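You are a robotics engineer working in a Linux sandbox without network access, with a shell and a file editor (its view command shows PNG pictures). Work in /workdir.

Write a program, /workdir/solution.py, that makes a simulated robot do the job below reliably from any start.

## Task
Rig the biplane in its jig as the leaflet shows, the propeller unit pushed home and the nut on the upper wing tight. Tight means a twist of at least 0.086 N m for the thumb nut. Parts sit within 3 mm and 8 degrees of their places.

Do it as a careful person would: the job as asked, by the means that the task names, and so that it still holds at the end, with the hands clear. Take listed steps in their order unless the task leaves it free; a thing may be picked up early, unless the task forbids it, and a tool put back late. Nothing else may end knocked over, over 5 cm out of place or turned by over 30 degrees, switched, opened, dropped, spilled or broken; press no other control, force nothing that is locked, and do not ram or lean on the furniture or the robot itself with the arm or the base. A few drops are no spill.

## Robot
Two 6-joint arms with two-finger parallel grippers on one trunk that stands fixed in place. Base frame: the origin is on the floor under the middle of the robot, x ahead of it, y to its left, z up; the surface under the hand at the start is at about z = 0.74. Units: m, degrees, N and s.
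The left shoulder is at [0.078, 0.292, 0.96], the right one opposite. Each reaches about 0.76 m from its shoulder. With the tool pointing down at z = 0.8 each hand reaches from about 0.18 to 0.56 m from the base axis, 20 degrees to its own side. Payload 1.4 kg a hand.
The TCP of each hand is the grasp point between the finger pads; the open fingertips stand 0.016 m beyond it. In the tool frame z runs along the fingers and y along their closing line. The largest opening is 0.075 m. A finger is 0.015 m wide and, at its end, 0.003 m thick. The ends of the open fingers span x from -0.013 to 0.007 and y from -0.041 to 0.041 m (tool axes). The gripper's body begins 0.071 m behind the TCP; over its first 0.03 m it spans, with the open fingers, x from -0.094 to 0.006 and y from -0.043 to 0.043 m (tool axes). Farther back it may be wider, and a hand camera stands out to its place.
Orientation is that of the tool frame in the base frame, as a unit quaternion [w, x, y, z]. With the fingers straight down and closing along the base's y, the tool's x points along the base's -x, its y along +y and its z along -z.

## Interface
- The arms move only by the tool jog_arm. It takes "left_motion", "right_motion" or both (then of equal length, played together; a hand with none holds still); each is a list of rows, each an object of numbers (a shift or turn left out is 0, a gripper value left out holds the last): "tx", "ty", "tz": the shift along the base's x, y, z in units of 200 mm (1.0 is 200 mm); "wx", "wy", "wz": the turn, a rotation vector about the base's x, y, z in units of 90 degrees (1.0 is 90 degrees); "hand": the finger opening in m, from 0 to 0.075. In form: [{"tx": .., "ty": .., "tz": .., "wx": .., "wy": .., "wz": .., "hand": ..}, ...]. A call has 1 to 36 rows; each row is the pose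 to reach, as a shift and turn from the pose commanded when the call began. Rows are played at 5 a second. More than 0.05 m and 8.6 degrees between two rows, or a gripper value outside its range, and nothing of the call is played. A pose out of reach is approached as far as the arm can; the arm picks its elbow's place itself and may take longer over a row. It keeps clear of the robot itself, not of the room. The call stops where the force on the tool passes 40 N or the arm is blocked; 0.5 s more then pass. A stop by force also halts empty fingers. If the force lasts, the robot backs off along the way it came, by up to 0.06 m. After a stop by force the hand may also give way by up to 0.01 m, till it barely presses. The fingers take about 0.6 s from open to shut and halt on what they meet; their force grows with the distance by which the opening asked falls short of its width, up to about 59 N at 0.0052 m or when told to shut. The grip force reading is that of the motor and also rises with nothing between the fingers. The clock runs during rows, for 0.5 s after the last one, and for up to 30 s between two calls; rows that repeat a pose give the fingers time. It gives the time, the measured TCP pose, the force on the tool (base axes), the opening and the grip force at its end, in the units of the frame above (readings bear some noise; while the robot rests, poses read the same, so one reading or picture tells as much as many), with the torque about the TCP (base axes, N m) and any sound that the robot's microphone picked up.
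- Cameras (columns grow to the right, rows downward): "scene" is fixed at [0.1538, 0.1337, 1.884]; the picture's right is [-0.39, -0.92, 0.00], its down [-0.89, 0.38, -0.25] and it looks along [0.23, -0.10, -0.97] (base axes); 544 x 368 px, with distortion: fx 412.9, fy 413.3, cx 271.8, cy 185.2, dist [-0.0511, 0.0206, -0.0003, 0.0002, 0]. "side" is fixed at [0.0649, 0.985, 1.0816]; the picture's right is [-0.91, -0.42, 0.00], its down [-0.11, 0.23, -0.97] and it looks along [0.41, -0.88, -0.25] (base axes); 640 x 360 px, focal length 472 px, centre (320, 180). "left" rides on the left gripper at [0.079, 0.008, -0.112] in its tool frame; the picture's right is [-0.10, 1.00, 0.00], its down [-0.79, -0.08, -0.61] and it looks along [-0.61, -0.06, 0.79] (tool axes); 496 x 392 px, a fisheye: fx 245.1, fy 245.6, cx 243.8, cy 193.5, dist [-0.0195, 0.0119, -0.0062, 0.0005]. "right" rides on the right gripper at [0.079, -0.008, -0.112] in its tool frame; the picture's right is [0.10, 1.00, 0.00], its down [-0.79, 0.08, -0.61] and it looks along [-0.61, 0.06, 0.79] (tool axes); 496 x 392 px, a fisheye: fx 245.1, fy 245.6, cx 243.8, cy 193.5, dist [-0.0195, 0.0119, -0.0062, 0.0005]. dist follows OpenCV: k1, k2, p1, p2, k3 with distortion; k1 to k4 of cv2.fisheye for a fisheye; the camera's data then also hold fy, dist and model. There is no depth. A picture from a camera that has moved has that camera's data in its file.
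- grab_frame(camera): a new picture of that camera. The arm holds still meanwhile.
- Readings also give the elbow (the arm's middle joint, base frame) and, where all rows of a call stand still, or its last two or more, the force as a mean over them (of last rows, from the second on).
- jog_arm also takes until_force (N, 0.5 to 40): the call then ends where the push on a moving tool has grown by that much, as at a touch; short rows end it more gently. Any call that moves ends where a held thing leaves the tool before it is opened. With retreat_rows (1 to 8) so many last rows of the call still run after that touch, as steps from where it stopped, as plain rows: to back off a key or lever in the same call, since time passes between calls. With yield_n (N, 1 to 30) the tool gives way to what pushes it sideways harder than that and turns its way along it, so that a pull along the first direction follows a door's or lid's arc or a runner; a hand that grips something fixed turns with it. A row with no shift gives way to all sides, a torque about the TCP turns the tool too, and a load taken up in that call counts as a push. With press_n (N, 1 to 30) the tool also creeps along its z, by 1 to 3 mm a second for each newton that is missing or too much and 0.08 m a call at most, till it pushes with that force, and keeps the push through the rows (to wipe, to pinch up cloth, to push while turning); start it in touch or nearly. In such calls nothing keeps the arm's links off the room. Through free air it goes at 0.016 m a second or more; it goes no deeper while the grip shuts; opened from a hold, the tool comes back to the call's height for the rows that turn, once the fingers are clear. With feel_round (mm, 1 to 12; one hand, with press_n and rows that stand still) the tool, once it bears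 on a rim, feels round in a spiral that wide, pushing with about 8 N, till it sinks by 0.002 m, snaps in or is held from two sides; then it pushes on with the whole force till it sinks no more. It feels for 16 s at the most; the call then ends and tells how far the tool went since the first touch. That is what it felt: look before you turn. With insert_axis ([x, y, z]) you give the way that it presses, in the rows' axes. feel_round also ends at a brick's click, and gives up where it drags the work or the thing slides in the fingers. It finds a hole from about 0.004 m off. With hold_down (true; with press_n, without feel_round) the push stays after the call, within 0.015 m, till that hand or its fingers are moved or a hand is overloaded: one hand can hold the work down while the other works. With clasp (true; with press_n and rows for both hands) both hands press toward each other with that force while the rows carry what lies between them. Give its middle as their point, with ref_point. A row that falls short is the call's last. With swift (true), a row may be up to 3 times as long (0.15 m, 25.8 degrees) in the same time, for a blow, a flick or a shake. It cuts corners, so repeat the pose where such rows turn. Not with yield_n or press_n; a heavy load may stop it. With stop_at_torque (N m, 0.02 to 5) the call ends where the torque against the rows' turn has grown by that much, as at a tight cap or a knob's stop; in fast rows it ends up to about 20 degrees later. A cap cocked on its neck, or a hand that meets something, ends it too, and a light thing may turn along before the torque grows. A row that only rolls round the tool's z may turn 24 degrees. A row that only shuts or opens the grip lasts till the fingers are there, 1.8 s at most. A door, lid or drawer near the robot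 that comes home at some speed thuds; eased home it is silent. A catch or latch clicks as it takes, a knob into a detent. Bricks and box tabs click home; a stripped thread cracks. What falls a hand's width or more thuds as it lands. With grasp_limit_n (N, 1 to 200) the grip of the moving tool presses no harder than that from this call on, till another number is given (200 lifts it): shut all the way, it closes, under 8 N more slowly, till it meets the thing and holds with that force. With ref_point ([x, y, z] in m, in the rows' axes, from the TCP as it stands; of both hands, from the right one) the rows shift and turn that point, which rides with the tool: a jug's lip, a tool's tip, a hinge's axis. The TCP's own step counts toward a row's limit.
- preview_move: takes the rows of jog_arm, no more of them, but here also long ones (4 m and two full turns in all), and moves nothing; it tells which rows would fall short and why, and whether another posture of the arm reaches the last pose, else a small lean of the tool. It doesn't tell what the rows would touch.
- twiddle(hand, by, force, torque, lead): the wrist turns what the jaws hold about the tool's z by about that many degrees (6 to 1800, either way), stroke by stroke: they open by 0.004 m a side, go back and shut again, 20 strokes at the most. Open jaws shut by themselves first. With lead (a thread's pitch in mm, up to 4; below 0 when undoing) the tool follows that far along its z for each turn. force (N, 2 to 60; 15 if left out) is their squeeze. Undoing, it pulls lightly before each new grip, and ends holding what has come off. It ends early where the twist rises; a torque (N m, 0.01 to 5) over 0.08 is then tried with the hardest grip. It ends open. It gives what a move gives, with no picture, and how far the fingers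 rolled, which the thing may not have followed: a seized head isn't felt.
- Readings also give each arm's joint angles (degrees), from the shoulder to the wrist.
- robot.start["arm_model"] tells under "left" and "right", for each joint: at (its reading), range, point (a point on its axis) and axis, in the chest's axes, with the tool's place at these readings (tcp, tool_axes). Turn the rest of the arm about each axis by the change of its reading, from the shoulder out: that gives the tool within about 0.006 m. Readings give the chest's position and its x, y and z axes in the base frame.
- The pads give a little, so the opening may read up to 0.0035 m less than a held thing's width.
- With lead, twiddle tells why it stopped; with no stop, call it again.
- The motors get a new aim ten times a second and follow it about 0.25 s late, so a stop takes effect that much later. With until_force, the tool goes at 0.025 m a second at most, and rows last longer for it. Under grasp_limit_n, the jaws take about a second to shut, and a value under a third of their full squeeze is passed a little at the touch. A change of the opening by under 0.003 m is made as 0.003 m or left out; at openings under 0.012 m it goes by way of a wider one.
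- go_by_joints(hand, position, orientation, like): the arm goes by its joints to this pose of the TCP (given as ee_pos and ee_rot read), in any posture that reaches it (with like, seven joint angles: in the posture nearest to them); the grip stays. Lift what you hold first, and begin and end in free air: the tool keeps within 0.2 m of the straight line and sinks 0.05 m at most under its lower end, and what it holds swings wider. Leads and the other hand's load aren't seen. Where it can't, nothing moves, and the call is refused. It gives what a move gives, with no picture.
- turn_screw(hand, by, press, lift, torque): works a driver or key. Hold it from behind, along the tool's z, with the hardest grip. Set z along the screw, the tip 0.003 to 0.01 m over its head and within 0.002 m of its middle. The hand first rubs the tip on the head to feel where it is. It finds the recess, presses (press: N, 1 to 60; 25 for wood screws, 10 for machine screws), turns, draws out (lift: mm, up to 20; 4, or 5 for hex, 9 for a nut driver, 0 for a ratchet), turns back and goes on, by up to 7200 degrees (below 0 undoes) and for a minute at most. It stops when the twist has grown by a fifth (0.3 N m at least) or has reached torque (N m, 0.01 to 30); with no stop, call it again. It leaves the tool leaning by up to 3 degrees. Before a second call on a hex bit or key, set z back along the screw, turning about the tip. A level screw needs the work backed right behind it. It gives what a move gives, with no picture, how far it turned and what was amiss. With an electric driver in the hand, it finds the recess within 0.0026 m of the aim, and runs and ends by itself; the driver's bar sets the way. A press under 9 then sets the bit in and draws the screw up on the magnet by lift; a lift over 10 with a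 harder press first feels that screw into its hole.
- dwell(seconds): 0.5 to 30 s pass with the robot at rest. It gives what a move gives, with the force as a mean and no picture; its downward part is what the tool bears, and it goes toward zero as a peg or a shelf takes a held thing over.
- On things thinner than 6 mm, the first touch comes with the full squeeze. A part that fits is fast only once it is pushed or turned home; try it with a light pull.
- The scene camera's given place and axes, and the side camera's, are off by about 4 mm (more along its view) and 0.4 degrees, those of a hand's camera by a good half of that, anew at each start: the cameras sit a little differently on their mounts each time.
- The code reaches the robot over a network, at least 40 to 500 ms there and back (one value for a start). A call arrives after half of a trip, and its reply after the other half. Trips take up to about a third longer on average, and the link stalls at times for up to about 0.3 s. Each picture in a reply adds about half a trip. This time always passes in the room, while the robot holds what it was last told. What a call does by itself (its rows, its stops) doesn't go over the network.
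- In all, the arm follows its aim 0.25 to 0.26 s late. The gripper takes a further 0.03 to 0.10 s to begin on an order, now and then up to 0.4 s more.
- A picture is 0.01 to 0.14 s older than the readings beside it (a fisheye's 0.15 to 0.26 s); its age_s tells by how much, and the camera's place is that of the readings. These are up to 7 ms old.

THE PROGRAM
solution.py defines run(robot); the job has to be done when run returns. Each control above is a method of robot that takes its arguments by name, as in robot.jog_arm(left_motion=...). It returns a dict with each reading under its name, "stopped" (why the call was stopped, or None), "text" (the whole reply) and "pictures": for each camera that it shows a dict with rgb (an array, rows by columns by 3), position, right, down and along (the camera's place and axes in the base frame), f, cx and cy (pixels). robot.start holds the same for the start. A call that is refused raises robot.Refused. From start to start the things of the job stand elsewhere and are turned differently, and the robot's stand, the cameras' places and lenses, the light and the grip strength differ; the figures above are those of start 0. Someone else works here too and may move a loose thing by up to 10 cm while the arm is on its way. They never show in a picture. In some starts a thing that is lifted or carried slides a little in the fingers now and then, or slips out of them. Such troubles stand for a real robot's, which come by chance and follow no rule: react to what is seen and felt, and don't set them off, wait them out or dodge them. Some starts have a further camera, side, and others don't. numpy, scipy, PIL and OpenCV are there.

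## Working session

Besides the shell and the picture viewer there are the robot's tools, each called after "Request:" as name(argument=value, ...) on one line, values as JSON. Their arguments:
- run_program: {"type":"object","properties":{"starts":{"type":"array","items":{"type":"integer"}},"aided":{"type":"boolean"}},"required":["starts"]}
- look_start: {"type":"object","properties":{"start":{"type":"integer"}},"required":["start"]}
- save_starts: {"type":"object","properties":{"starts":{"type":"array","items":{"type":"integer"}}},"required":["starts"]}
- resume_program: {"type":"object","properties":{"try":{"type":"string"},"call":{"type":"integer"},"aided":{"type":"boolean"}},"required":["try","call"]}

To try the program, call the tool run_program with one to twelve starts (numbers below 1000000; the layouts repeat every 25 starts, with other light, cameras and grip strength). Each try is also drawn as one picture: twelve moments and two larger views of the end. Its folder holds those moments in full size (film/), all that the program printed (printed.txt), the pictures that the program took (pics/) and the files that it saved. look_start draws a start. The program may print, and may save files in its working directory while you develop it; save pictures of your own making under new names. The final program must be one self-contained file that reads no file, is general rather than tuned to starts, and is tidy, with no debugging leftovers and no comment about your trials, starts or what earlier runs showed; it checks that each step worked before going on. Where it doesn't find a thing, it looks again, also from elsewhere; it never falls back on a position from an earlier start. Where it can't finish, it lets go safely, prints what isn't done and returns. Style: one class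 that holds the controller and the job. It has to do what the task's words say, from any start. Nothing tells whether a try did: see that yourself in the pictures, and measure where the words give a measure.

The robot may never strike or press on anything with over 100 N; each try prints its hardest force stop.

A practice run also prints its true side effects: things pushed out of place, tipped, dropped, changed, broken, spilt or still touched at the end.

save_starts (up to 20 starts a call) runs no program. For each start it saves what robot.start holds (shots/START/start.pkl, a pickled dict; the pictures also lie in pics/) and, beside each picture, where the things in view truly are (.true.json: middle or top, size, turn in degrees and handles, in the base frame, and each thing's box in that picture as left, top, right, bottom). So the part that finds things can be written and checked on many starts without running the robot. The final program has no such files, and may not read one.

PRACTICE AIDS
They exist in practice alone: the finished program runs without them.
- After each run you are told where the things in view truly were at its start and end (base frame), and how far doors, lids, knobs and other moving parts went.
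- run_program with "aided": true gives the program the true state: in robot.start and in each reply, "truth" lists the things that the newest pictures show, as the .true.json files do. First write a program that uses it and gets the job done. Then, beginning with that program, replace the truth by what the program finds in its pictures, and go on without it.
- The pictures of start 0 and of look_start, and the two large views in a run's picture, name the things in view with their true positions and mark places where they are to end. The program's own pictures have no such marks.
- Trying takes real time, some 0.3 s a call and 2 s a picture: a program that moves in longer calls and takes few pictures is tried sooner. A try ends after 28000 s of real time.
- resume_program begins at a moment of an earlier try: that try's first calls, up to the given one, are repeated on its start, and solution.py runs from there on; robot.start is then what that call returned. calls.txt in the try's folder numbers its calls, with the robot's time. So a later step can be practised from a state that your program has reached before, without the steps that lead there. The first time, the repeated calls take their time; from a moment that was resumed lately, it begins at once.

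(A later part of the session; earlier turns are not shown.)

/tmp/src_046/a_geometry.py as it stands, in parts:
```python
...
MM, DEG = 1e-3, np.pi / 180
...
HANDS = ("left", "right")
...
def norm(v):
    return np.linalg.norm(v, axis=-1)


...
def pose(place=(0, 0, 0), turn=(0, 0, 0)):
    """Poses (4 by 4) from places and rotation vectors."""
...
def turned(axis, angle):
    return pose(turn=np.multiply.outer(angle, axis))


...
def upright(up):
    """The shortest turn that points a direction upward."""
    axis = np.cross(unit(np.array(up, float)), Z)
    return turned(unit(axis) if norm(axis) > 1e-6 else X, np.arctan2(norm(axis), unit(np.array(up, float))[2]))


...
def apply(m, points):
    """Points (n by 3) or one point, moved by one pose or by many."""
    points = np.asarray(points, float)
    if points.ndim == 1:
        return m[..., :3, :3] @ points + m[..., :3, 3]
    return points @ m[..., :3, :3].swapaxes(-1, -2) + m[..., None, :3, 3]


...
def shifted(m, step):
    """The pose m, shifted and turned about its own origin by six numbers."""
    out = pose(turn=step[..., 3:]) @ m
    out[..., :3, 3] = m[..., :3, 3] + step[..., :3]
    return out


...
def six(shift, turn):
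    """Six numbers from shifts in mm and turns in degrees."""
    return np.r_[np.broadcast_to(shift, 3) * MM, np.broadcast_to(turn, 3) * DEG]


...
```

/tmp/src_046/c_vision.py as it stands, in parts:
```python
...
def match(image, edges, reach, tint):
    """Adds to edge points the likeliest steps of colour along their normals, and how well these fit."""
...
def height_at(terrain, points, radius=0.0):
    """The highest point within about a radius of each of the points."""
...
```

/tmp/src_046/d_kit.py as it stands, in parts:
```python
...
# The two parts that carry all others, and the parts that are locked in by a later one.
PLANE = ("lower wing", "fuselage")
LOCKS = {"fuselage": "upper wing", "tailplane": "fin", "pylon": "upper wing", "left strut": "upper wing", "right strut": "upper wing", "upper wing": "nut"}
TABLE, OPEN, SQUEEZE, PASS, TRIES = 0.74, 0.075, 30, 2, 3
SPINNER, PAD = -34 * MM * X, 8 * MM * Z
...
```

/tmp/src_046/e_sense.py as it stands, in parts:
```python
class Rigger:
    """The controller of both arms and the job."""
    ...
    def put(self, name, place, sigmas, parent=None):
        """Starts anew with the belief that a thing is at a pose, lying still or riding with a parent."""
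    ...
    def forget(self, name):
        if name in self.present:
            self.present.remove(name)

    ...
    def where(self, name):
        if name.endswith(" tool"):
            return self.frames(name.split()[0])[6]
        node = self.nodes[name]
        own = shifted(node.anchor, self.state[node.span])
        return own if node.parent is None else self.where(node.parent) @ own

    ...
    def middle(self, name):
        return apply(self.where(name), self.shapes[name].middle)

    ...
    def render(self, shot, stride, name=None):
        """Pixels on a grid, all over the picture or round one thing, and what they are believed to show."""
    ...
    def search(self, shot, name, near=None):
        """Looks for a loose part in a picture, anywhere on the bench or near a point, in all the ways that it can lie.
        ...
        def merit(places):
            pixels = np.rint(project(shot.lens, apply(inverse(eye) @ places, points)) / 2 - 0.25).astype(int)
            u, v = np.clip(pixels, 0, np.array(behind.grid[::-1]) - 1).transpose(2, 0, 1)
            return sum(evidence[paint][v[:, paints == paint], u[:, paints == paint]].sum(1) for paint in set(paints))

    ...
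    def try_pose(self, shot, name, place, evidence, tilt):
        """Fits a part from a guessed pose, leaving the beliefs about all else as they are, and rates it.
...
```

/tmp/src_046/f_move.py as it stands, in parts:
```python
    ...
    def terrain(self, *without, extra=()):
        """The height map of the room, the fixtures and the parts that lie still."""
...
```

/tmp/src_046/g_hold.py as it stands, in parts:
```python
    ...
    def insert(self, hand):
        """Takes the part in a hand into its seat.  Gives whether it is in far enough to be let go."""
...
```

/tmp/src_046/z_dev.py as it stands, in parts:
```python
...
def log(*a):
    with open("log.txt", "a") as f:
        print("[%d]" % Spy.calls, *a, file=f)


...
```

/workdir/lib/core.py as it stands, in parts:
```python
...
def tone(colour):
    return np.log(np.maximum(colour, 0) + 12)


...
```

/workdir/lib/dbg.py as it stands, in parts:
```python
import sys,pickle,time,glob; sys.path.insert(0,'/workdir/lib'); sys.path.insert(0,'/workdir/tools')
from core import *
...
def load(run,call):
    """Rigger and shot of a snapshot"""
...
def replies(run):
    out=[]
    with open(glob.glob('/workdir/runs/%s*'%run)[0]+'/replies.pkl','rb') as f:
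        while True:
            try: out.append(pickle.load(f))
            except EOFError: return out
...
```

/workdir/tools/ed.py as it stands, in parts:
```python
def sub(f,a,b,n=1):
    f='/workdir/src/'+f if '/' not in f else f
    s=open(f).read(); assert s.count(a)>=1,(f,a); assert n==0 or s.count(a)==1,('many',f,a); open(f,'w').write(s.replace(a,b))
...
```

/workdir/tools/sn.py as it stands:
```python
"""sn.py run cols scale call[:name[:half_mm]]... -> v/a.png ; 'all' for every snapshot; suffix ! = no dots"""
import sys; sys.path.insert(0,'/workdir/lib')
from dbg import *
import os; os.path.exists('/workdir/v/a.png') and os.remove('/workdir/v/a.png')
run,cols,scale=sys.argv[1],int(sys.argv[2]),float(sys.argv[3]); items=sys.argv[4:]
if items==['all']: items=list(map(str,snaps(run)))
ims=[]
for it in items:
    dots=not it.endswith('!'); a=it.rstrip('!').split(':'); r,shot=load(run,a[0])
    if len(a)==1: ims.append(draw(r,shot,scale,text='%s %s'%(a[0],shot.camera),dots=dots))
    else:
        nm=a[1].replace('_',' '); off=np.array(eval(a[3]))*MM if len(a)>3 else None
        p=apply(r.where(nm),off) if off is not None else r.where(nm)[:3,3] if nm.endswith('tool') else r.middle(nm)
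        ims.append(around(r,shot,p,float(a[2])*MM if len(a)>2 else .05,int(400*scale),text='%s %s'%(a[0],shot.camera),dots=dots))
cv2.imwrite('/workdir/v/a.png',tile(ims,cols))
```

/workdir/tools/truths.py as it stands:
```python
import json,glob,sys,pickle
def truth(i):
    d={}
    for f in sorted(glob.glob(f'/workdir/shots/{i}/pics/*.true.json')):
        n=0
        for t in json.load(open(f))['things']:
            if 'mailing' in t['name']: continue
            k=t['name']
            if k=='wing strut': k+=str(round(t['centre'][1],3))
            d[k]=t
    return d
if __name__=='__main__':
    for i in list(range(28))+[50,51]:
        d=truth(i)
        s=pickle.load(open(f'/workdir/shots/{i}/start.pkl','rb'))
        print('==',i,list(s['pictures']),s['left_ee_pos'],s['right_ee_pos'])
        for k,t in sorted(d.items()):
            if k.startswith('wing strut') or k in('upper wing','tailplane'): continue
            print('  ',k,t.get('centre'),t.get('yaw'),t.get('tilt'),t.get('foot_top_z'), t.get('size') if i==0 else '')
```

```bash
cd /workdir && export OMP_NUM_THREADS=1 OPENBLAS_NUM_THREADS=1; cat > /tmp/t1.py <<'EOF'
import sys; sys.path.insert(0,'/workdir/lib')
from dbg import *
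run,name=sys.argv[1],sys.argv[2]; last=None
for c,k,kw,rep in replies(run) if not isinstance(replies(run),dict) else []:
    t=[x for x in (rep.get('truth') or []) if x.get('name')==name]
    if t:
        x=t[0]; s=(np.round(x['centre'],3).tolist(),round(x.get('tilt',0)/3)*3)
        if s!=last: print(c,s,x.get('yaw'))
        last=s
EOF
grep -n -A8 "^def replies" lib/dbg.py; grep -E "nut" runs/046_start411/log.txt | grep -vE "look" | head -8 | cut -c1-150; grep -n -A62 "def search" src/e_sense.py
```

```text
44:def replies(run):
45-    out=[]
46-    with open(glob.glob('/workdir/runs/%s*'%run)[0]+'/replies.pkl','rb') as f:
47-        while True:
48-            try: out.append(pickle.load(f))
49-            except EOFError: return out
50-def mmdeg(v): return np.r_[v[:3]/MM,v[3:]/DEG]
[3] search nut scene True [  67.63 -291.28    9.78  153.46   -0.     90.01]
[33] refit nut 0.32 -> 0.50 [ 0.92  0.7   0.14  3.26 -2.1   7.44]
[58] search nut right True [  70.44 -281.33   -0.44   19.19    0.18    0.62]
[62] inspect nut True [  70.74 -282.59    1.26   21.4    -3.15   -0.48] doubt 0.9
[62] plan nut right seat 0.9 lean 2 2 at [ 0.    0.   11.04] 3.9s
[414] refit nut 0.33 -> 0.44 [ 0.35  0.17 -0.27 -0.41  1.   -0.72]
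[536] refit nut 0.28 -> 0.46 [ 0.71 -1.73 -3.73 11.8   2.85  5.53]
[540] refit nut 0.34 -> 0.46 [-1.42  4.78  1.01  3.41 11.59 -7.7 ]
350:    def search(self, shot, name, near=None):
351-        """Looks for a loose part in a picture, anywhere on the bench or near a point, in all the ways that it can lie.
352-        Gives whether it was found."""
353-        shape, part, eye = self.shapes[name], PARTS[name], self.where(shot.camera)
354-        believed = [self.where(name)] if self.sees(shot, name) else []
355-        before = self.state.copy(), self.covariance.copy(), Bag(**vars(self.nodes[name])), list(self.present)
356-        evidence, behind = self.evidence(shot, name)
357-        spots = apply(eye, rays_of(shot.lens, behind.pixel + 0.5) * behind.depth[:, None])
358-        odds = np.maximum(cv2.blur(evidence[part.paint], (2, 2)).ravel() - 0.8, 0)**2
359-        odds *= (norm(np.maximum(np.abs(spots - self.middle("bench")) - np.ptp(self.shapes["bench"].corners, axis=0) / 2, 0)) < 0.12)
360-        if near is not None:
361-            odds *= norm(spots - near) < shape.radius + 0.06
362-        terrain, some = self.terrain(), self.rng.permutation(len(shape.skin))[:120]
363-        points, paints = shape.skin[some], shape.skin_paints[some]
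364-
365-        def rest(places):
366-            world = apply(places, points)
367-            places[:, 2, 3] += (np.maximum(height_at(terrain, world), TABLE) - world[..., 2]).max(1)
368-            return places
369-
370-        def merit(places):
371-            pixels = np.rint(project(shot.lens, apply(inverse(eye) @ places, points)) / 2 - 0.25).astype(int)
372-            u, v = np.clip(pixels, 0, np.array(behind.grid[::-1]) - 1).transpose(2, 0, 1)
373-            return sum(evidence[paint][v[:, paints == paint], u[:, paints == paint]].sum(1) for paint in set(paints))
374-
375-        choices = [self.try_pose(shot, name, place, evidence, 2) for place in believed]
376-        for up, tilt in itertools.product(part.ups, (0, 5)) if odds.sum() >= 4 else ():
377-            n = 2500
378-            places = turned(Z, self.rng.uniform(0, 2 * np.pi, n)) @ upright(up)
379-            spot, anchor = spots[self.rng.choice(len(odds), n, p=odds / odds.sum())], self.rng.choice(points[paints == part.paint], n)
380-            ray = eye[:3, 3] - spot
381-            for _ in range(2):
382-                held = (places @ np.c_[anchor, np.ones(n)][..., None])[:, :3, 0]
383-                lift = np.clip(held[:, 2] - spot[:, 2], 0, 0.08) / ray[:, 2]
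384-                places[:, :3, 3] += spot + lift[:, None] * ray - held
385-                places = rest(places)
386-            for size in (1, 0.6, 0.35, 0.2):
387-                elite = places[np.argsort(-merit(places))[:30]]
388-                steps = self.rng.normal(size=(360, 6)) * six((5, 5, 0), (tilt, tilt, 12)) * size
389-                centred = shifted(np.repeat(elite, 12, 0) @ pose(shape.middle), steps) @ pose(-shape.middle)
390-                places = np.concatenate([elite, rest(centred)])
391-            choices.append(self.try_pose(shot, name, places[merit(places).argmax()], evidence, 1 + 0.6 * tilt))
392-        best = max(choices, key=lambda choice: choice.merit, default=Bag(merit=0))
393-        self.state, self.covariance, self.nodes[name], self.present = before
394-        if best.merit > 0:
395-            self.put(name, best.place, six(1, 2))
396-            self.covariance[self.nodes[name].span, self.nodes[name].span] += best.covariance
397-        return best.merit > 0
398-
399-    def try_pose(self, shot, name, place, evidence, tilt):
400-        """Fits a part from a guessed pose, leaving the beliefs about all else as they are, and rates it.
401-        Upright poses count for more, and so do those that are given less leave to tilt."""
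402-        span, coarse = self.nodes[name].span, max(1, norm(place[:3, 3] - self.where(shot.camera)[:3, 3]) / 0.5)
403-        self.put(name, place, six((3 * coarse, 3 * coarse, 0.4 * tilt), (tilt, tilt, 6)))
404-        state, covariance = self.state.copy(), self.covariance.copy()
405-        quality = self.fit(shot, [name], 0) or 0
406-        hit = self.render(shot, 1, name)
407-        own = (hit.body == self.present.index(name)) & in_picture(shot.lens, hit.pixel)
408-        paints, (u, v) = np.array(self.shapes[name].paints)[hit.face[own]], hit.pixel[own].T // 2
409-        total = sum(evidence[paint][v[paints == paint], u[paints == paint]].sum() for paint in set(paints))
410-        odds = (1 if place[2, 2] > 0.8 else 0.8) * (1 - 0.04 * tilt)
411-        choice = Bag(place=self.where(name), covariance=self.covariance[span, span], merit=(total - 0.4 * own.sum()) * hit.area * quality * odds)
412-        self.state, self.covariance = state, covariance
```

```bash
cd /workdir && export OMP_NUM_THREADS=1 OPENBLAS_NUM_THREADS=1; cat > tools/tr.py <<'EOF'
"""tr.py run truthname : changes of the true pose"""
import sys; sys.path.insert(0,'/workdir/lib')
from dbg import *
run,name=sys.argv[1],sys.argv[2].replace('_',' '); last=None; lo,hi=(map(int,sys.argv[3:5]) if len(sys.argv)>3 else (0,99999))
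for c,k,kw,rep in replies(run):
    t=[x for x in (rep.get('truth') or []) if x.get('name')==name]
    if t and lo<=c<=hi:
        x=t[0]; s=np.r_[np.array(x['centre'])*1000,x.get('tilt',0)/4,x.get('yaw',0)/8]
        if last is None or np.abs(s-last).max()>1.2: print(c,np.round(s[:3],1),'tilt',x.get('tilt'),'yaw',x.get('yaw'),{k:v for k,v in x.items() if k not in('name','centre','tilt','yaw','box')} if last is None else ''); last=s
EOF
python3 tools/tr.py 046_start411 thumb_nut 0 935 | cut -c1-250| head -20; python3 tools/sn.py 046_start411 4 3 58:nut:25 62:nut:25 711:nut:25 715:nut:25 722:nut:25 728:nut:25 915:nut:25 924:nut:25
```

```text
1 [ 486. -269.  749.] tilt 90 yaw 7.0 {'size': [0.02, 0.02, 0.013], 'foot_top_z': [0.736, 0.762]}
726 [ 487. -266.  750.] tilt 90 yaw -7.0 
727 [ 487. -266.  773.] tilt 90 yaw -7.0 
729 [397.  22. 874.] tilt 112 yaw 30.0 
737 [403.  17. 870.] tilt 115 yaw 29.0 
741 [402.  17. 867.] tilt 115 yaw 29.0 
751 [401.  17. 863.] tilt 119 yaw 27.0 
761 [405.  15. 871.] tilt 121 yaw 25.0 
764 [404.  14. 869.] tilt 121 yaw 25.0 
768 [407.  19. 873.] tilt 121 yaw 25.0 
771 [406.  18. 866.] tilt 121 yaw 24.0 
772 [407.  19. 868.] tilt 121 yaw 24.0 
775 [403.  14. 868.] tilt 121 yaw 25.0 
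778 [404.  16. 868.] tilt 121 yaw 23.0 
785 [403.  15. 864.] tilt 121 yaw 23.0 
789 [403.  16. 862.] tilt 121 yaw 23.0 
796 [399.  19. 855.] tilt 123 yaw 23.0 
800 [403.  12. 866.] tilt 123 yaw 23.0 
803 [403.  14. 870.] tilt 121 yaw 25.0 
806 [402.  13. 866.] tilt 121 yaw 25.0 
```

View /workdir/v/a.png

```text
read_image /workdir/v/a.png failed: ret.returncode=1, ret.stderr=b'convert: the picture is 4808x2404 pixels; each side may be at most 4096\n'
```

```bash
cd /workdir && export OMP_NUM_THREADS=1 OPENBLAS_NUM_THREADS=1; cat tools/sn.py; python3 tools/tr.py 046_start411 thumb_nut 880 935 | cut -c1-60| tail -8; python3 tools/sn.py 046_start411 4 0.8 58:nut:25 62:nut:25 711:nut:25 715:nut:25 722:nut:25 728:nut:25 915:nut:25 924:nut:25
```

```text
"""sn.py run cols scale call[:name[:half_mm]]... -> v/a.png ; 'all' for every snapshot; suffix ! = no dots"""
import sys; sys.path.insert(0,'/workdir/lib')
from dbg import *
import os; os.path.exists('/workdir/v/a.png') and os.remove('/workdir/v/a.png')
run,cols,scale=sys.argv[1],int(sys.argv[2]),float(sys.argv[3]); items=sys.argv[4:]
if items==['all']: items=list(map(str,snaps(run)))
ims=[]
for it in items:
    dots=not it.endswith('!'); a=it.rstrip('!').split(':'); r,shot=load(run,a[0])
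    if len(a)==1: ims.append(draw(r,shot,scale,text='%s %s'%(a[0],shot.camera),dots=dots))
    else:
        nm=a[1].replace('_',' '); off=np.array(eval(a[3]))*MM if len(a)>3 else None
        p=apply(r.where(nm),off) if off is not None else r.where(nm)[:3,3] if nm.endswith('tool') else r.middle(nm)
        ims.append(around(r,shot,p,float(a[2])*MM if len(a)>2 else .05,int(400*scale),text='%s %s'%(a[0],shot.camera),dots=dots))
cv2.imwrite('/workdir/v/a.png',tile(ims,cols))
895 [324. -40. 917.] tilt 140 yaw 143.0 
896 [329. -37. 898.] tilt 140 yaw 145.0 
898 [295. 213. 773.] tilt 125 yaw -170.0 
900 [296. 215. 752.] tilt 126 yaw -170.0 
901 [299. 214. 752.] tilt 125 yaw -169.0 
906 [301. 209. 746.] tilt 180 yaw -179.0 
926 [302. 208. 771.] tilt 180 yaw -179.0 
928 [400.  12. 873.] tilt 179 yaw 127.0 
```

View /workdir/v/a.png

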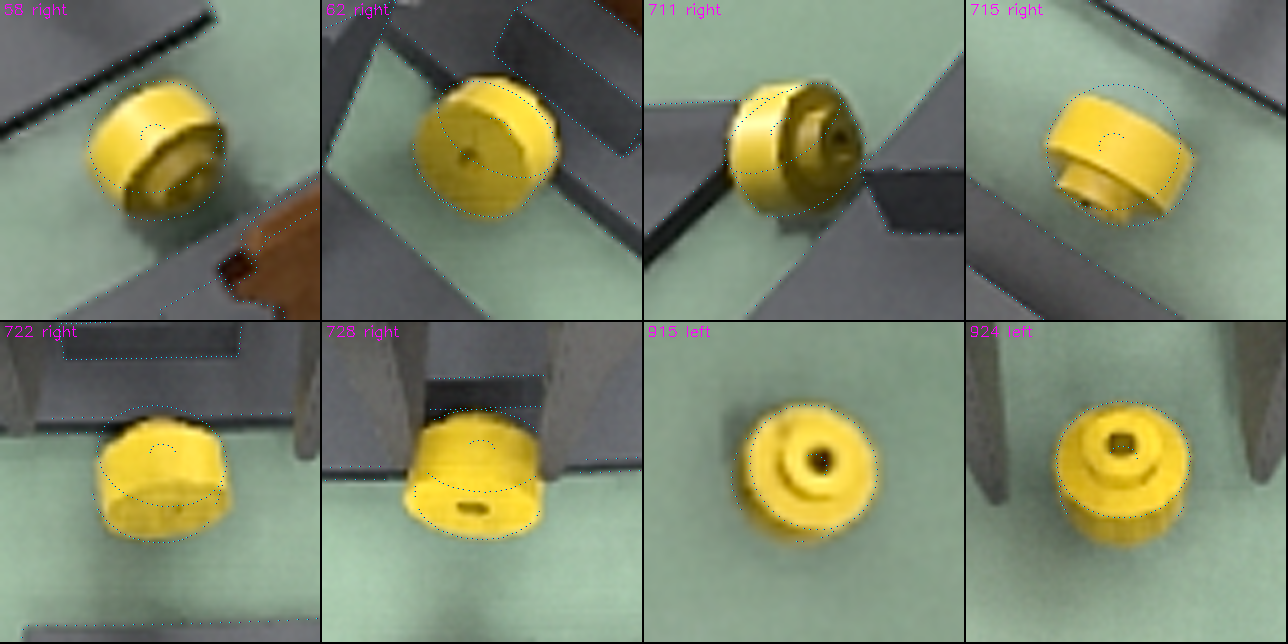

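```bash
cd /workdir && sed -n 128,349p src/e_sense.py; python3 - <<'EOF'
import sys; sys.path.insert(0,'/workdir/lib')
from truths import truth
for k in ('thumb nut','wing pylon','propeller unit','fuselage'):
    print(k,[(i,truth(i)[k]['tilt']) for i in list(range(28))+[50,51] if k in truth(i) and truth(i)[k].get('tilt',0)>15])
EOF
```

```text
        """Takes in the readings of a reply."""
        for hand, arm in self.arms.items():
            q = (np.delete(reply[hand + "_joint angles"], 2) - [0, 0, 90, 0, 90, 0]) * JOINT_SIGNS[hand] * DEG
            frames, weights = links(arm.base, q), 1 / six(0.1, 0.05)
            system = np.vstack([weights[:, None] * (lever(frames[6, :3, 3]) @ screws(frames)), np.eye(6) / (0.035 * DEG)])
            misses = np.r_[weights * difference(self.read_pose(reply, hand), frames[6]), np.zeros(6)]
            self.assume(hand, q + np.linalg.lstsq(system, misses, rcond=None)[0])
            arm.width, (arm.bias, arm.band) = reply[hand + "_gripper_width"], self.friction(hand, arm.q)

    def friction(self, hand, q):
        """The middles and half widths of the joints' dead bands at postures."""
        torques = np.abs(weight_torques(links(np.eye(4), q)))
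        return [own + growth * torques for own, growth in zip(self.arms[hand].friction, LOAD_FRICTION)]

    def assume(self, hand, q):
        """Has the arm at these angles; what was learnt about its last posture fades with the way."""
        arm = self.arms[hand]
        way = 0 if arm.q is None else norm(q - arm.q)
        arm.q, drift = q, slice(arm.errors.stop - 6, arm.errors.stop)
        kept = np.exp(-way / 0.8 - 0.1 * min(way / (0.1 * DEG), 1)**2)
        self.state[drift] *= kept
        self.covariance[drift] *= kept
        self.covariance[:, drift] *= kept
        self.covariance[drift, drift] += np.diag(DRIFT**2) * (1 - kept**2)
        self.loosen(hand + " base", six(0.3, 0) * np.sqrt(way))

    def jolt(self, hand, size):
        """Allows for an arm having given way."""
        drift = slice(self.arms[hand].errors.stop - 6, self.arms[hand].errors.stop)
        self.covariance[drift, drift] += np.diag(size * DRIFT)**2

    # ---- seeing

    def arm_bodies(self, hand):
        frames, half = self.frames(hand), self.arms[hand].width / 2
        return [(piece.shape, frames[piece.link] @ pose(piece.jaw * half * Y)) for piece in self.pieces]

    def bodies(self):
        """The shapes and poses of all that is known, and which of them have no colours to rely on."""
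        bodies = [(self.shapes[name], self.where(name)) for name in self.present] + self.arm_bodies("left") + self.arm_bodies("right")
        return bodies, [i for i in range(len(bodies)) if i >= len(self.present) or self.present[i] == "leaflet"]

    def edges_of(self, camera, names, spacing):
        bodies, vague = self.bodies()
        wanted, arms = [self.present.index(name) for name in names], range(len(self.present), len(bodies))
        return outline(bodies, wanted, self.lenses[camera], self.where(camera), spacing, arms, [i for i in vague if i not in wanted])

    def edge_rows(self, camera, edges):
        """The edge points' pixels as now believed, and how they move along their normals with the state."""
        groups = [(edges.body == i, self.present[i]) for i in np.unique(edges.body)]
        points = np.zeros_like(edges.point)
        for k, name in groups:
            points[k] = apply(self.where(name), edges.point[k])
        pixels, slopes = edge_slopes(self.lenses[camera], self.where(camera), points, edges.normal)
        rows, eye = np.zeros((len(points), len(self.state))), self.slopes(camera)
        for k, name in groups:
            rows[k] = slopes[k] @ (self.slopes(name) - eye)
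        return pixels, slopes, rows

    def edge_noise(self, camera, edges, sigma=0.5):
        return (sigma**2 + (0.3 * MM * self.lenses[camera].focal[0] / edges.depth)**2) / edges.weight

    def shoot(self, camera):
        """Takes a picture; again, with new readings, if the arm has crept on since the last ones."""
        arm = self.arms.get(camera)
        for _ in range(3):
            picture = self.robot.grab_frame(camera=camera)["pictures"][camera]
            if not arm:
                break
            before, offset = arm.q, (links(arm.base, arm.q)[6] @ self.nodes[camera].anchor)[:3, 3] - picture["position"]
            if norm(offset - arm.offset) < 1.5 * MM:
                break
            self.note(self.robot.dwell(seconds=0.5))
            if norm(arm.q - before) < 0.2 * DEG:
                arm.offset = offset
                break
        return Bag(camera=camera, lens=self.lenses[camera], image=picture["rgb"].astype(np.float32), tint=np.zeros(3), seen={})

    def render(self, shot, stride, name=None):
        """Pixels on a grid, all over the picture or round one thing, and what they are believed to show."""
        low, high = np.zeros(2), shot.lens.size
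        if name:
            corners = project(shot.lens, apply(inverse(self.where(shot.camera)) @ self.where(name), self.shapes[name].corners))
            low, high = np.clip([corners.min(0), corners.max(0) + 1], 0, high)
            stride = max(stride, int(np.sqrt(np.prod(high - low) / 3000)))
        pixels = np.stack(np.meshgrid(*(np.arange(int(a), int(b), stride) for a, b in zip(low, high))), -1)
        bodies, vague = self.bodies()
        hit = cast(bodies, self.where(shot.camera), rays_of(shot.lens, pixels.reshape(-1, 2)))
        hit.pixel, hit.grid, hit.area = pixels.reshape(-1, 2), pixels.shape[:2], stride**2
        hit.vague = np.isin(hit.body, vague) | ~in_picture(shot.lens, hit.pixel)
        hit.seen = tone(shot.image[hit.pixel[:, 1], hit.pixel[:, 0]]) - shot.tint
        return hit

    def balance(self, shot):
        """Finds the picture's brightness and colour cast."""
        hit = self.render(shot, 11)
        usable = (hit.body >= 0) & ~hit.vague
        if usable.sum() > 10:
            shot.tint = shot.tint + np.median(hit.seen[usable] - tone(hit.colour[usable]), 0)

    def fit(self, shot, names, least=0.3):
        """Fits things' edges to a picture and, if they fit well enough, learns from it.  Gives how well."""
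        camera, before, covariance = shot.camera, self.state.copy(), self.covariance
        scale = 1
        for _ in range(3):
            edges = self.edges_of(camera, names, 9)
            if len(edges.depth) < 6:
                break
            _, slopes, _ = self.edge_rows(camera, edges)
            relative = self.slopes(names[0]) - self.slopes(camera)
            loose = relative @ covariance @ relative.T
            spread = scale * np.sqrt(np.mean(((slopes @ loose) * slopes).sum(1)))
            if spread < 0.8:
                break
            step = best_step(match(shot.image, edges, int(min(3 * spread + 3, 48)), shot.tint), slopes, scale**2 * loose, self.rng)
            self.state = self.state + covariance @ relative.T @ np.linalg.solve(loose + 1e-12 * np.eye(6), step)
            if spread < 4:
                break
            scale *= 0.3
        for reach, sigmas in ((5, (2, 1.4, 1)), (3, (1, 0.7, 0.6))):
            edges = self.edges_of(camera, names, 5)
            if len(edges.depth) < 6:
                self.state = before
                return None
            match(shot.image, edges, reach, shot.tint)
            for sigma in sigmas:
                pixels, _, rows = self.edge_rows(camera, edges)
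                miss, sure = choose(edges, ((pixels - edges.pixel) * edges.normal).sum(1), sigma)
                learnt = self.learn(before, rows, miss, sure / self.edge_noise(camera, edges, sigma))
        counts = np.minimum(edges.contrast / 0.4, 1) * edges.weight
        for i in np.unique(edges.body):
            k = edges.body == i
            shot.seen[self.present[i]] = Bag(count=counts[k].sum(), fit=counts[k] @ sure[k] / (counts[k].sum() + 1e-9))
        quality = counts @ sure / (counts.sum() + 1)
        if quality >= least:
            self.covariance = learnt
        else:
            self.state = before
        return quality

    def find_fingers(self, shot):
        """Learns how a hand's camera sits from where it sees the rims of the fingers."""
        hand, before = shot.camera, self.state.copy()
        rims = np.array(FINGER_RIMS) * MM + self.arms[hand].width / 2 * Y
        rims = np.concatenate([rims, rims[:, ::-1] * [1, -1, 1]])
        points = apply(self.where(hand + " tool"), np.linspace(rims[:, :-1], rims[:, 1:], 9).reshape(9, -1, 3))
        middles = (points[1:] + points[:-1]).reshape(-1, 3) / 2
        sides = np.tile([tone(np.array(PAINTS["robot"])), [np.nan] * 3], (len(middles), 1, 1))
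        for reach, sigma in ((9, 3), (6, 2), (4, 1.2), (3, 0.8)):
            ways = np.diff(project(shot.lens, apply(inverse(self.where(hand)), points)), axis=0).reshape(-1, 2)
            normals = unit(ways)[:, ::-1] * [-1, 1]
            pixels, slopes = edge_slopes(shot.lens, self.where(hand), middles, normals)
            edges = match(shot.image, Bag(pixel=pixels, normal=normals, length=8 * norm(ways), sides=sides), reach, shot.tint)
            miss, sure = choose(edges, np.zeros(len(pixels)), sigma)
            learnt = self.learn(before, slopes @ (self.slopes(hand + " tool") - self.slopes(hand)), miss, sure / sigma**2)
        self.covariance = learnt

    def look(self, camera):
        """Takes a picture and learns from all the things that it shows."""
        shot = self.shoot(camera)
        self.balance(shot)
        parts = [name for name in self.present if name in PARTS]
        for name in parts:
            self.loosen(name, six(0.04, 0.03))
        doubts = {name: self.doubt(name) for name in self.present if name != "jig"}
        steady = ["jig"] + [name for name in doubts if doubts[name] < 1.5 * MM and name not in self.held() + ["leaflet"]]
        shot.quality = self.fit(shot, steady, 0.35)
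        if shot.quality is not None and shot.quality < 0.35 and camera in HANDS:
            self.jolt(camera, 3)
            shot.quality = self.fit(shot, steady)
        self.balance(shot)
        for name in sorted(doubts, key=lambda name: name in PARTS):
            if name not in steady:
                self.fit(shot, [name], 0.4)
        for name in parts:
            if name in shot.seen and shot.seen[name].count > 8:
                if shot.seen[name].fit < 0.35 or name in self.held():
                    self.refit(shot, name)
                if name in self.fitted and name != "nut" and not self.is_home(name, 0.5 * MM):
                    self.reseat(shot, name)
        self.unsure |= {name for name in parts if name in shot.seen and shot.seen[name].count > 12 and shot.seen[name].fit < 0.2}
        return shot

    def refit(self, shot, name):
        """Tries whether a part fits a picture clearly better if it is taken to have moved."""
        covariance, seen = self.covariance.copy(), shot.seen[name]
        least = max(1.25 * seen.fit, 0.55 if name in self.fitted and name not in PLANE else 0.38)
        sigmas = six((0.7, 0.3, 0.7), (1, 2, 1)) if name in self.held() else six(0.7, 1.5)
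        for size in (1, 4.5)[:1 + (seen.fit < 0.35)]:
            self.loosen(name, size * sigmas)
            if (self.fit(shot, [name], least) or 0) >= least:
                return
        self.covariance, shot.seen[name] = covariance, seen

    def reseat(self, shot, name):
        """Takes a part to be in its seat if that fits a picture as well as the present belief."""
        state, covariance, node, seen = self.state.copy(), self.covariance.copy(), Bag(**vars(self.nodes[name])), shot.seen[name]
        self.put(name, self.seat_of(name), six(0.4, 0.8), SEATS[name].on)
        if self.fit(shot, [name], 0) is None or shot.seen[name].fit < max(0.95 * seen.fit, 0.3):
            self.state, self.covariance, self.nodes[name], shot.seen[name] = state, covariance, node, seen
        log("reseat", name, "%.2f %.2f" % (seen.fit, shot.seen[name].fit), self.gaps(name).ravel() / MM)

    @staticmethod
    def sees(shot, name):
        """Whether a picture bears out that a thing is where it is believed to be."""
        return name in shot.seen and shot.seen[name].count > 5 and shot.seen[name].fit > 0.3

    def belie(self, shots, name):
        """Whether pictures that ought to show a thing do not."""
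        return sum(shot.seen[name].count for shot in shots if name in shot.seen) > 20 and not any(self.sees(shot, name) for shot in shots)

    def evidence(self, shot, name):
        """For each of a part's paints, how much better each pixel fits it than what lies behind; and that scene."""
        self.forget(name)
        behind = self.render(shot, 2)
        expected = tone(behind.colour).reshape(behind.grid + (3,))
        seen = tone(cv2.blur(shot.image, (2, 2), anchor=(0, 0))[::2, ::2]) - shot.tint
        usual = np.nan_to_num([mismatch(seen, np.roll(expected, (i, j), (0, 1))) for i, j in ((0, 0), (1, 0), (-1, 0), (0, 1), (0, -1))], nan=3).min(0)
        usable = ~behind.vague.reshape(behind.grid)
        return {paint: np.clip(np.minimum(usual, 6) - np.minimum(mismatch(seen, tone(0.9 * np.array(PAINTS[paint]))), 6), -4, 4) * usable
                for paint in set(self.shapes[name].paints)}, behind
Traceback (most recent call last):
  File "<stdin>", line 2, in <module>
ModuleNotFoundError: No module named 'truths'
```

```bash
cd /workdir && grep -n -A48 "^def cast" src/c_vision.py; grep -n -A6 "^def tone\|^def chroma" src/c_vision.py; sed -n 1,43p lib/dbg.py | grep -E "^def |^class "; cat tools/hy.py
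```

```text
57:def cast(bodies, eye, rays):
58-    """What each ray of a camera meets first among bodies (shape, pose)."""
59-    n = len(rays)
60-    hit = Bag(body=np.full(n, -1), face=np.zeros(n, int), depth=np.full(n, 9.0), colour=np.full((n, 3), np.nan), normal=np.zeros((n, 3)))
61-    back = inverse(eye)
62-    middles = apply(back, [apply(place, shape.middle) for shape, place in bodies])
63-    for i, near in enumerate(cones(middles, np.array([shape.radius for shape, _ in bodies]), rays)):
64-        if not near.any():
65-            continue
66-        (shape, place), near = bodies[i], np.flatnonzero(near)
67-        own = inverse(place) @ eye
68-        ways, gaps = rays[near] @ own[:3, :3].T, shape.offsets - shape.normals @ own[:3, 3]
69-        maybe = cones(shape.centres - own[:3, 3], shape.radii, ways)
70-        for s in np.flatnonzero(maybe.any(1)):
71-            faces, k = shape.solids[s].faces, near[maybe[s]]
72-            slope = shape.normals[faces] @ ways[maybe[s]].T + 1e-12
73-            depth = gaps[faces, None] / slope
74-            entry = np.where(slope < 0, depth, -9)
75-            face, entry = entry.argmax(0), entry.max(0)
76-            nearer = (entry < np.where(slope >= 0, depth, 9).min(0)) & (entry > 0) & (entry < hit.depth[k])
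77-            k = k[nearer]
78-            hit.depth[k], hit.face[k], hit.body[k] = entry[nearer], faces.start + face[nearer], i
79-    for i in np.unique(hit.body[hit.body >= 0]):
80-        (shape, place), k = bodies[i], hit.body == i
81-        hit.normal[k] = shape.normals[hit.face[k]] @ place[:3, :3].T
82-        hit.colour[k] = shape.colours[hit.face[k]] * (0.68 + 0.32 * hit.normal[k, 2:])
83-    return hit
84-
85-
86-def subset(bag, keep):
87-    return Bag(**{key: value[keep] for key, value in vars(bag).items()})
88-
89-
90-def joined(one, other):
91-    return Bag(**{key: np.concatenate([value, vars(other)[key]]) for key, value in vars(one).items()})
92-
93-
94-def tone(colour):
95-    return np.log(np.maximum(colour, 0) + 12)
96-
97-
98-def chroma(tones):
99-    return tones - tones.mean(-1, keepdims=True)
100-
101-
102-def edge_points(shape, own, lens, spacing):
103-    """Points along the edges that a model, posed in the camera's frame, turns to the camera."""
104-    front = shape.normals @ inverse(own)[:3, 3] > shape.offsets
105-    first, second = front[shape.edges[:, 2]], front[shape.edges[:, 3]]
94:def tone(colour):
95-    return np.log(np.maximum(colour, 0) + 12)
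96-
97-
98:def chroma(tones):
99-    return tones - tones.mean(-1, keepdims=True)
100-
101-
102-def edge_points(shape, own, lens, spacing):
103-    """Points along the edges that a model, posed in the camera's frame, turns to the camera."""
104-    front = shape.normals @ inverse(own)[:3, 3] > shape.offsets
def tile(ims,cols):
def draw(r,shot,scale=1.5,box=None,names=None,gamma=.8,text='',dots=True):
def around(r,shot,point,half=.04,size=400,**kw):
class Still:
def ypr(m):
def load(run,call):
def mark_of(run,call):
def snaps(run): return sorted(int(f[-8:-4]) for f in glob.glob('/workdir/runs/%s*/snaps/*.pkl'%run))
"""hy.py [scene] : which resting pose wins in close-ups"""
import sys; sys.path.insert(0,'/workdir/lib')
from dbg import *
import core
CASES=[('040_start27',62,'pylon',0),('040_start27',49,'pylon',0),('040_start27',64,'nut',0),('040_start27',67,'nut',0),('040_start27',56,'propeller',1),('040_start30',75,'pylon',0),('040_start30',100,'pylon',0),
('040_start30',126,'pylon',1),('040_start30',750,'pylon',1),('040_start30',752,'pylon',1),('040_start30',754,'pylon',1),('040_start30',779,'pylon',1),('040_start30',816,'pylon',1),('040_start30',133,'nut',0),('040_start30',750,'nut',0),('040_start30',73,'propeller',0),
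('040_start28',33,'pylon',0),('040_start28',33,'nut',0),('040_start28',28,'fuselage',0),('040_start27',27,'fuselage',0),('040_start31',27,'fuselage',0)]
def tried(r):
    out=[]; f=Rigger.try_pose
    def g(*a,**k):
        c=f(r,*a,**k); out.append(c); return c
    r.try_pose=g; return out
if __name__=='__main__':
  for run,call,n,true in CASES:
    if sys.argv[1:] and n not in sys.argv[1:]: continue
    r,shot=load(run,call); r.rng=np.random.default_rng(int(time.time())); out=tried(r); t=time.time(); ok=r.search(shot,n,r.middle(n)); m=inverse(r.where('jig'))@r.where(n)
    up=lambda p:int(np.argmax([abs(p[2,:3]@unit(np.array(u,float))) if n=='pylon' else p[2,:3]@unit(np.array(u,float)) for u in PARTS[n].ups]))
    print(run[4:],call,n,'OK ' if ok and up(m)==true else 'BAD',' '.join('%d:%.0f'%(up(c.place),c.merit) for c in out),apply(m,r.shapes[n].middle)/MM,ypr(m),'%.1fs'%(time.time()-t))
```

```bash
cd /workdir && export OMP_NUM_THREADS=1 OPENBLAS_NUM_THREADS=1; cat > /tmp/n0.py <<'EOF'
import sys; sys.path.insert(0,'/workdir/lib'); sys.path.insert(0,'/workdir/tools')
from dbg import *
from truths import truth
import glob,re,os
for k in ('thumb nut','wing pylon','propeller unit','fuselage'):
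    print(k,[(i,truth(i)[k]['tilt']) for i in list(range(28))+[50,51] if k in truth(i) and truth(i)[k].get('tilt',0)>15])
cases=[]
for d in sorted(glob.glob('runs/04[2356]_start*')):
    run=os.path.basename(d)
    try: reps={c:rep for c,k,kw,rep in replies(run)}
    except Exception as e: continue
    for line in open(d+'/log.txt'):
        m=re.match(r'\[(\d+)\] (search|inspect) (nut|pylon|propeller) (left|right|True)',line)
        if m:
            c=int(m[1]); nm=m[3]; key={'nut':'thumb nut','pylon':'wing pylon','propeller':'propeller unit'}[nm]
            t=[x for x in (reps.get(c,{}).get('truth') or []) if x['name']==key]
            if t and os.path.exists(d+'/snaps/%04d.pkl'%c) and t[0]['centre'][2]<.785 and t[0]['centre'][2]>.7: cases.append((run,c,nm,t[0].get('tilt',0)))
cases=sorted(set(cases)); pickle.dump(cases,open('/tmp/cases.pkl','wb'))
import collections
print(collections.Counter((n,round(t/45)*45) for _,_,n,t in cases))
print([c for c in cases if c[2]=='nut' and c[3]>20])
EOF
python3 /tmp/n0.py
```

```text
thumb nut [(7, 90), (11, 90), (14, 90)]
wing pylon [(4, 90)]
propeller unit [(15, 26)]
fuselage []
Counter({('propeller', 0): 174, ('pylon', 0): 113, ('nut', 0): 86, ('nut', 90): 16, ('pylon', 90): 8, ('nut', 180): 3, ('propeller', 180): 1, ('propeller', 45): 1})
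[('042_start107', 92, 'nut', 90), ('042_start107', 94, 'nut', 90), ('042_start107', 120, 'nut', 90), ('042_start107', 1008, 'nut', 90), ('042_start111', 63, 'nut', 90), ('042_start111', 69, 'nut', 90), ('042_start114', 57, 'nut', 90), ('042_start114', 762, 'nut', 90), ('045_start307', 65, 'nut', 90), ('045_start311', 58, 'nut', 90), ('045_start314', 62, 'nut', 90), ('045_start314', 64, 'nut', 90), ('046_start411', 58, 'nut', 90), ('046_start411', 62, 'nut', 90), ('046_start411', 711, 'nut', 90), ('046_start411', 715, 'nut', 90), ('046_start411', 913, 'nut', 180), ('046_start411', 915, 'nut', 180), ('046_start411', 917, 'nut', 180)]
```

```bash
cd /workdir && export OMP_NUM_THREADS=1 OPENBLAS_NUM_THREADS=1; cat > /tmp/n1.py <<'EOF'
import sys; sys.path.insert(0,'/workdir/lib')
from dbg import *
cases=pickle.load(open('/tmp/cases.pkl','rb')); name='nut'
cs=[c for c in cases if c[2]==name and c[3]>20]+[c for c in cases if c[2]==name and c[3]<20][::4]
cs=cs[int(sys.argv[1])::2]; res=[]
for run,call,_,tilt in cs:
    r,shot=load(run,call)
    if shot.camera=='scene' or name not in r.present: continue
    shape=r.shapes[name]; mid=r.middle(name); eye=r.where(shot.camera)[:3,3]
    evidence,behind=r.evidence(shot,name); ter=r.terrain()
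    before=r.state.copy(),r.covariance.copy(); out=[]; t=time.time()
    for cls,up,yaw in [(0,Z,0),(2,-Z,0)]+[(1,Y,a) for a in np.arange(12)*30]:
        p=turned(Z,yaw*DEG)@upright(up); z=max(height_at(ter,mid[None])[0],TABLE)-apply(p,shape.skin)[:,2].min()
        m=apply(p,shape.middle); zc=z+m[2]; c=mid+(eye-mid)*(zc-mid[2])/(eye[2]-mid[2]); p[:3,3]=c-m
        ch=r.try_pose(shot,name,p,evidence,1)
        r.put(name,ch.place,six(1,1)); hit=r.render(shot,1,name); own=(hit.body==r.present.index(name))
        r.forget(name)
        res.append(dict(run=run,call=call,true=round(tilt/90),cls=cls,merit=ch.merit,place=ch.place,own=own.reshape(hit.grid),seen=hit.seen,normal=hit.normal,paint=np.array(shape.paints)[np.where(own,hit.face,0)],dist=norm(eye-mid)))
pickle.dump(res,open('/tmp/n1_%s.pkl'%sys.argv[1],'wb'))
EOF
time (python3 /tmp/n1.py 0 & python3 /tmp/n1.py 1; wait); cat > /tmp/n2.py <<'EOF'
import pickle,numpy as np,cv2,itertools
res=sum((pickle.load(open('/tmp/n1_%d.pkl'%i,'rb')) for i in (0,1)),[])
def r2(x):
    own=cv2.erode(x['own'].astype(np.uint8),np.ones((3,3),np.uint8),borderValue=0).ravel()>0
    if own.sum()<20: return 0
    g=x['own'].shape
    A=np.c_[np.ones(own.size),x['normal'],x['paint']=='hole']
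    A=cv2.GaussianBlur(A.reshape(g+(5,))[...,1:].astype(np.float32),(0,0),0.7).reshape(-1,4); A=np.c_[np.ones(len(A)),A][own]
    y=x['seen'][own][:,:2].mean(1)
    e=y-A@np.linalg.lstsq(A,y,rcond=None)[0]
    return 1-e.var()/y.var()
for key,g in itertools.groupby(res,lambda x:(x['run'],x['call'])):
    g=list(g)
    for x in g: x['r2']=r2(x)
    o=[]
    for c in range(3):
        b=max((x for x in g if x['cls']==c),key=lambda x:max(x['merit'],0)*(0.2+x['r2'])); o.append(b)
    w1=max(g,key=lambda x:x['merit'])['cls']; w2=max(g,key=lambda x:max(x['merit'],0)*(0.2+x['r2']))['cls']
    print(key[0][4:],key[1],'true',g[0]['true'],'d%.2f'%g[0]['dist'],' | '.join('%5.0f %.2f'%(b['merit'],b['r2']) for b in o),'old','ok' if w1==g[0]['true'] else 'BAD','new','ok' if w2==g[0]['true'] else 'BAD')
EOF
python3 /tmp/n2.py
```

```text
start107 92 true 1 d0.18   653 0.45 |   870 0.94 |   479 0.33 old ok new ok
start107 120 true 1 d0.21   148 0.57 |   515 0.83 |   203 0.36 old ok new ok
start111 63 true 1 d0.20   574 0.47 |   522 0.75 |   423 0.50 old BAD new ok
start114 57 true 1 d0.20   565 0.51 |   741 0.94 |   397 0.38 old ok new ok
start307 65 true 1 d0.24   304 0.44 |   367 0.83 |   268 0.45 old ok new ok
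start314 62 true 1 d0.19   916 0.25 |   952 0.81 |   538 0.08 old ok new ok
start411 58 true 1 d0.23   456 0.46 |   317 0.63 |   346 0.52 old BAD new BAD
start411 711 true 1 d0.20   233 0.53 |   232 0.70 |   195 0.37 old BAD new ok
start411 913 true 2 d0.19   829 0.37 |   546 0.21 |   686 0.78 old BAD new ok
start411 917 true 2 d0.20   622 0.56 |   357 0.42 |   483 0.82 old BAD new ok
start104 66 true 0 d0.18   716 0.86 |   286 0.11 |   571 0.66 old ok new ok
start123 56 true 0 d0.20   617 0.92 |   266 0.67 |   315 0.53 old ok new ok
start201 60 true 0 d0.17   977 0.95 |   584 0.59 |   628 0.57 old ok new ok
start212 64 true 0 d0.23   740 0.94 |   590 0.29 |   489 0.27 old ok new ok
start219 626 true 0 d0.20   743 0.95 |   384 0.75 |   495 0.58 old ok new ok
start302 58 true 0 d0.14  1363 0.91 |   637 0.09 |   936 0.58 old ok new ok
start324 89 true 0 d0.16  1339 0.94 |   712 0.61 |   894 0.50 old ok new ok
start402 57 true 0 d0.18   704 0.97 |   342 0.57 |   447 0.47 old ok new ok
start405 613 true 0 d0.19   891 0.88 |   439 0.68 |   495 0.30 old ok new ok
start418 666 true 0 d0.17   958 0.90 |   467 0.58 |   434 0.32 old ok new ok
start424 85 true 0 d0.17  1255 0.97 |   783 0.47 |   778 0.47 old ok new ok
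start107 94 true 1 d0.22   346 0.52 |   445 0.69 |   274 0.54 old ok new ok
start107 1008 true 1 d0.15   763 0.48 |   873 0.78 |   707 0.45 old ok new ok
start111 69 true 1 d0.26    89 0.41 |   173 0.88 |    52 0.38 old ok new ok
start114 762 true 1 d0.18   584 0.15 |   753 0.95 |   512 0.41 old ok new ok
start311 58 true 1 d0.17   806 0.34 |  1100 0.93 |   734 0.53 old ok new ok
start314 64 true 1 d0.18   239 0.36 |   719 0.47 |   203 0.24 old ok new ok
start411 62 true 1 d0.17   954 0.46 |   977 0.84 |   755 0.53 old ok new ok
start411 715 true 1 d0.17   421 0.30 |   903 0.70 |   383 0.30 old ok new ok
start411 915 true 2 d0.24   676 0.56 |   438 0.04 |   555 0.85 old BAD new ok
start102 98 true 0 d0.26   510 0.96 |   262 0.13 |   393 0.65 old ok new ok
start106 61 true 0 d0.19  1249 0.91 |   818 0.10 |   884 0.24 old ok new ok
start124 71 true 0 d0.25   631 0.96 |   377 0.63 |   398 0.56 old ok new ok
start209 840 true 0 d0.16  1714 0.96 |  1115 0.37 |  1093 0.36 old ok new ok
start216 40 true 0 d0.19   810 0.90 |   492 0.40 |   395 0.29 old ok new ok
start220 55 true 0 d0.21   499 0.96 |   236 0.63 |   289 0.53 old ok new ok
start305 59 true 0 d0.16  1473 0.97 |   943 0.33 |   965 0.40 old ok new ok
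start345 60 true 0 d0.25   458 0.92 |   331 0.31 |   315 0.46 old ok new ok
start404 63 true 0 d0.15  1578 0.96 |   866 0.13 |  1116 0.48 old ok new ok
start416 39 true 0 d0.19   873 0.95 |   505 0.54 |   583 0.51 old ok new ok
start421 1500 true 0 d0.26   409 0.72 |   172 0.56 |   242 0.20 old ok new ok
real	0m23.877s
user	0m45.323s
sys	0m0.430s
```

```bash
cd /workdir && export OMP_NUM_THREADS=1 OPENBLAS_NUM_THREADS=1; cat > /tmp/e3.py <<'EOF'
import sys; sys.path.insert(0,'/workdir/tools')
from ed import *
f='e_sense.py'
sub(f,'''            choices.append(self.try_pose(shot, name, places[merit(places).argmax()], evidence, 1 + 0.6 * tilt))
''','''            place, count = places[merit(places).argmax()], 12 if name == "nut" and not up[2] and not tilt and shot.camera in HANDS else 1
            for turn in np.arange(count) * 2 * np.pi / count:
                spun = shifted(place @ pose(shape.middle), np.r_[0 * Z, turn * Z]) @ pose(-shape.middle)
                choices.append(self.try_pose(shot, name, spun, evidence, 1 + 0.6 * tilt))
''')
sub(f,'''        odds = (1 if place[2, 2] > 0.8 else 0.8) * (1 - 0.04 * tilt)
''','''        odds = (1 if place[2, 2] > 0.8 else 0.8) * (1 - 0.04 * tilt) * (0.02 + relief(hit, own)**2 if name in PLAIN and shot.camera in HANDS else 1)
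''')
f='d_kit.py'
sub(f,'''PLANE = ("lower wing", "fuselage")
''','''PLANE = ("lower wing", "fuselage")
''')
sub(f,'''TABLE, OPEN, SQUEEZE''','''# The parts whose outlines look much the same however they lie.
PLAIN = ("nut", "pylon")
TABLE, OPEN, SQUEEZE''')
s=open('/workdir/src/d_kit.py').read().rstrip('\n')+'''


def relief(hit, own):
    """The share of the light and shade on some rendered pixels that the lie and paint of their faces explain."""
    inner = cv2.erode(own.reshape(hit.grid).astype(np.uint8), np.ones((3, 3), np.uint8), borderValue=0).ravel() > 0 if own.any() else own
    if inner.sum() < 20:
        return 0
    causes = np.nan_to_num(np.c_[hit.normal, tone(hit.colour).mean(1)]).reshape(hit.grid + (4,))
    causes, shades = cv2.GaussianBlur(causes, (0, 0), 0.7).reshape(-1, 4)[inner], hit.seen[inner, :2].mean(1)
    causes, shades = causes - causes.mean(0), shades - shades.mean()
    return 1 - (shades - causes @ np.linalg.lstsq(causes, shades, rcond=None)[0]).var() / (shades.var() + 1e-9)


'''
open('/workdir/src/d_kit.py','w').write(s)
EOF
tail -c 200 src/d_kit.py | od -c | tail -3; python3 /tmp/e3.py; python3 build.py; grep -n -A8 "^def shifted" src/a_geometry.py; cat > /tmp/n3.py <<'EOF'
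import sys; sys.path.insert(0,'/workdir/lib')
from dbg import *
import core
cases=pickle.load(open('/tmp/cases.pkl','rb')); name=sys.argv[1]
cs=[c for c in cases if c[2]==name and c[3]>20]+[c for c in cases if c[2]==name and c[3]<20][::3]
bad=0
for run,call,_,tilt in cs:
    r,shot=load(run,call)
    if shot.camera=='scene' or name not in r.present: continue
    out=[]
    def g(*a,**k):
        c=Rigger.try_pose(r,*a,**k); out.append(c); return c
    r.try_pose=g; t=time.time()
    ok=r.search(shot,name,r.middle(name)); cls=lambda p:round(np.degrees(np.arccos(np.clip(p[2,2],-1,1)))/90)%(2 if name=='pylon' else 3)
    m=[max([c.merit for c in out if cls(c.place)==k]+[0]) for k in range(3)]; tr=round(tilt/90)%(2 if name=='pylon' else 3)
    ratio=m[tr]/max(max(m[k] for k in range(3) if k!=tr),1e-9)
    if ratio<1.6 or not ok: print(run[4:],call,'true',tr,ok,np.round(m),'%.1fs'%(time.time()-t))
print(name,len(cs),'cases')
EOF
python3 /tmp/n3.py nut & python3 /tmp/n3.py pylon > /tmp/g2.txt; wait; cat /tmp/g2.txt
```

```text
0000260   s   .   m   e   a   n   (   -   1   )       /       0   .   5
0000300   5   )   *   *   2  \n  \n  \n
0000310
89:def shifted(m, step):
90-    """The pose m, shifted and turned about its own origin by six numbers."""
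91-    out = pose(turn=step[..., 3:]) @ m
92-    out[..., :3, 3] = m[..., :3, 3] + step[..., :3]
93-    return out
94-
95-
96-def difference(to, start):
97-    """The six numbers that take one pose to another."""
start411 711 true 1 True [ 89. 117.  47.] 1.5s
start411 917 true 2 True [223. 120. 310.] 1.6s
start421 59 true 0 False [0 0 0] 0.2s
nut 48 cases
start102 52 true 0 True [ 18. 161.   0.] 0.9s
start102 64 true 0 True [11. 15.  0.] 1.0s
start102 96 true 0 True [28. 90.  0.] 1.0s
start103 66 true 0 True [10. 18.  0.] 1.0s
start103 780 true 0 True [27. 18.  0.] 0.9s
start103 788 true 0 True [ 58. 201.   0.] 0.9s
start124 65 true 0 True [ 0. 69.  0.] 0.2s
pylon 46 cases
```

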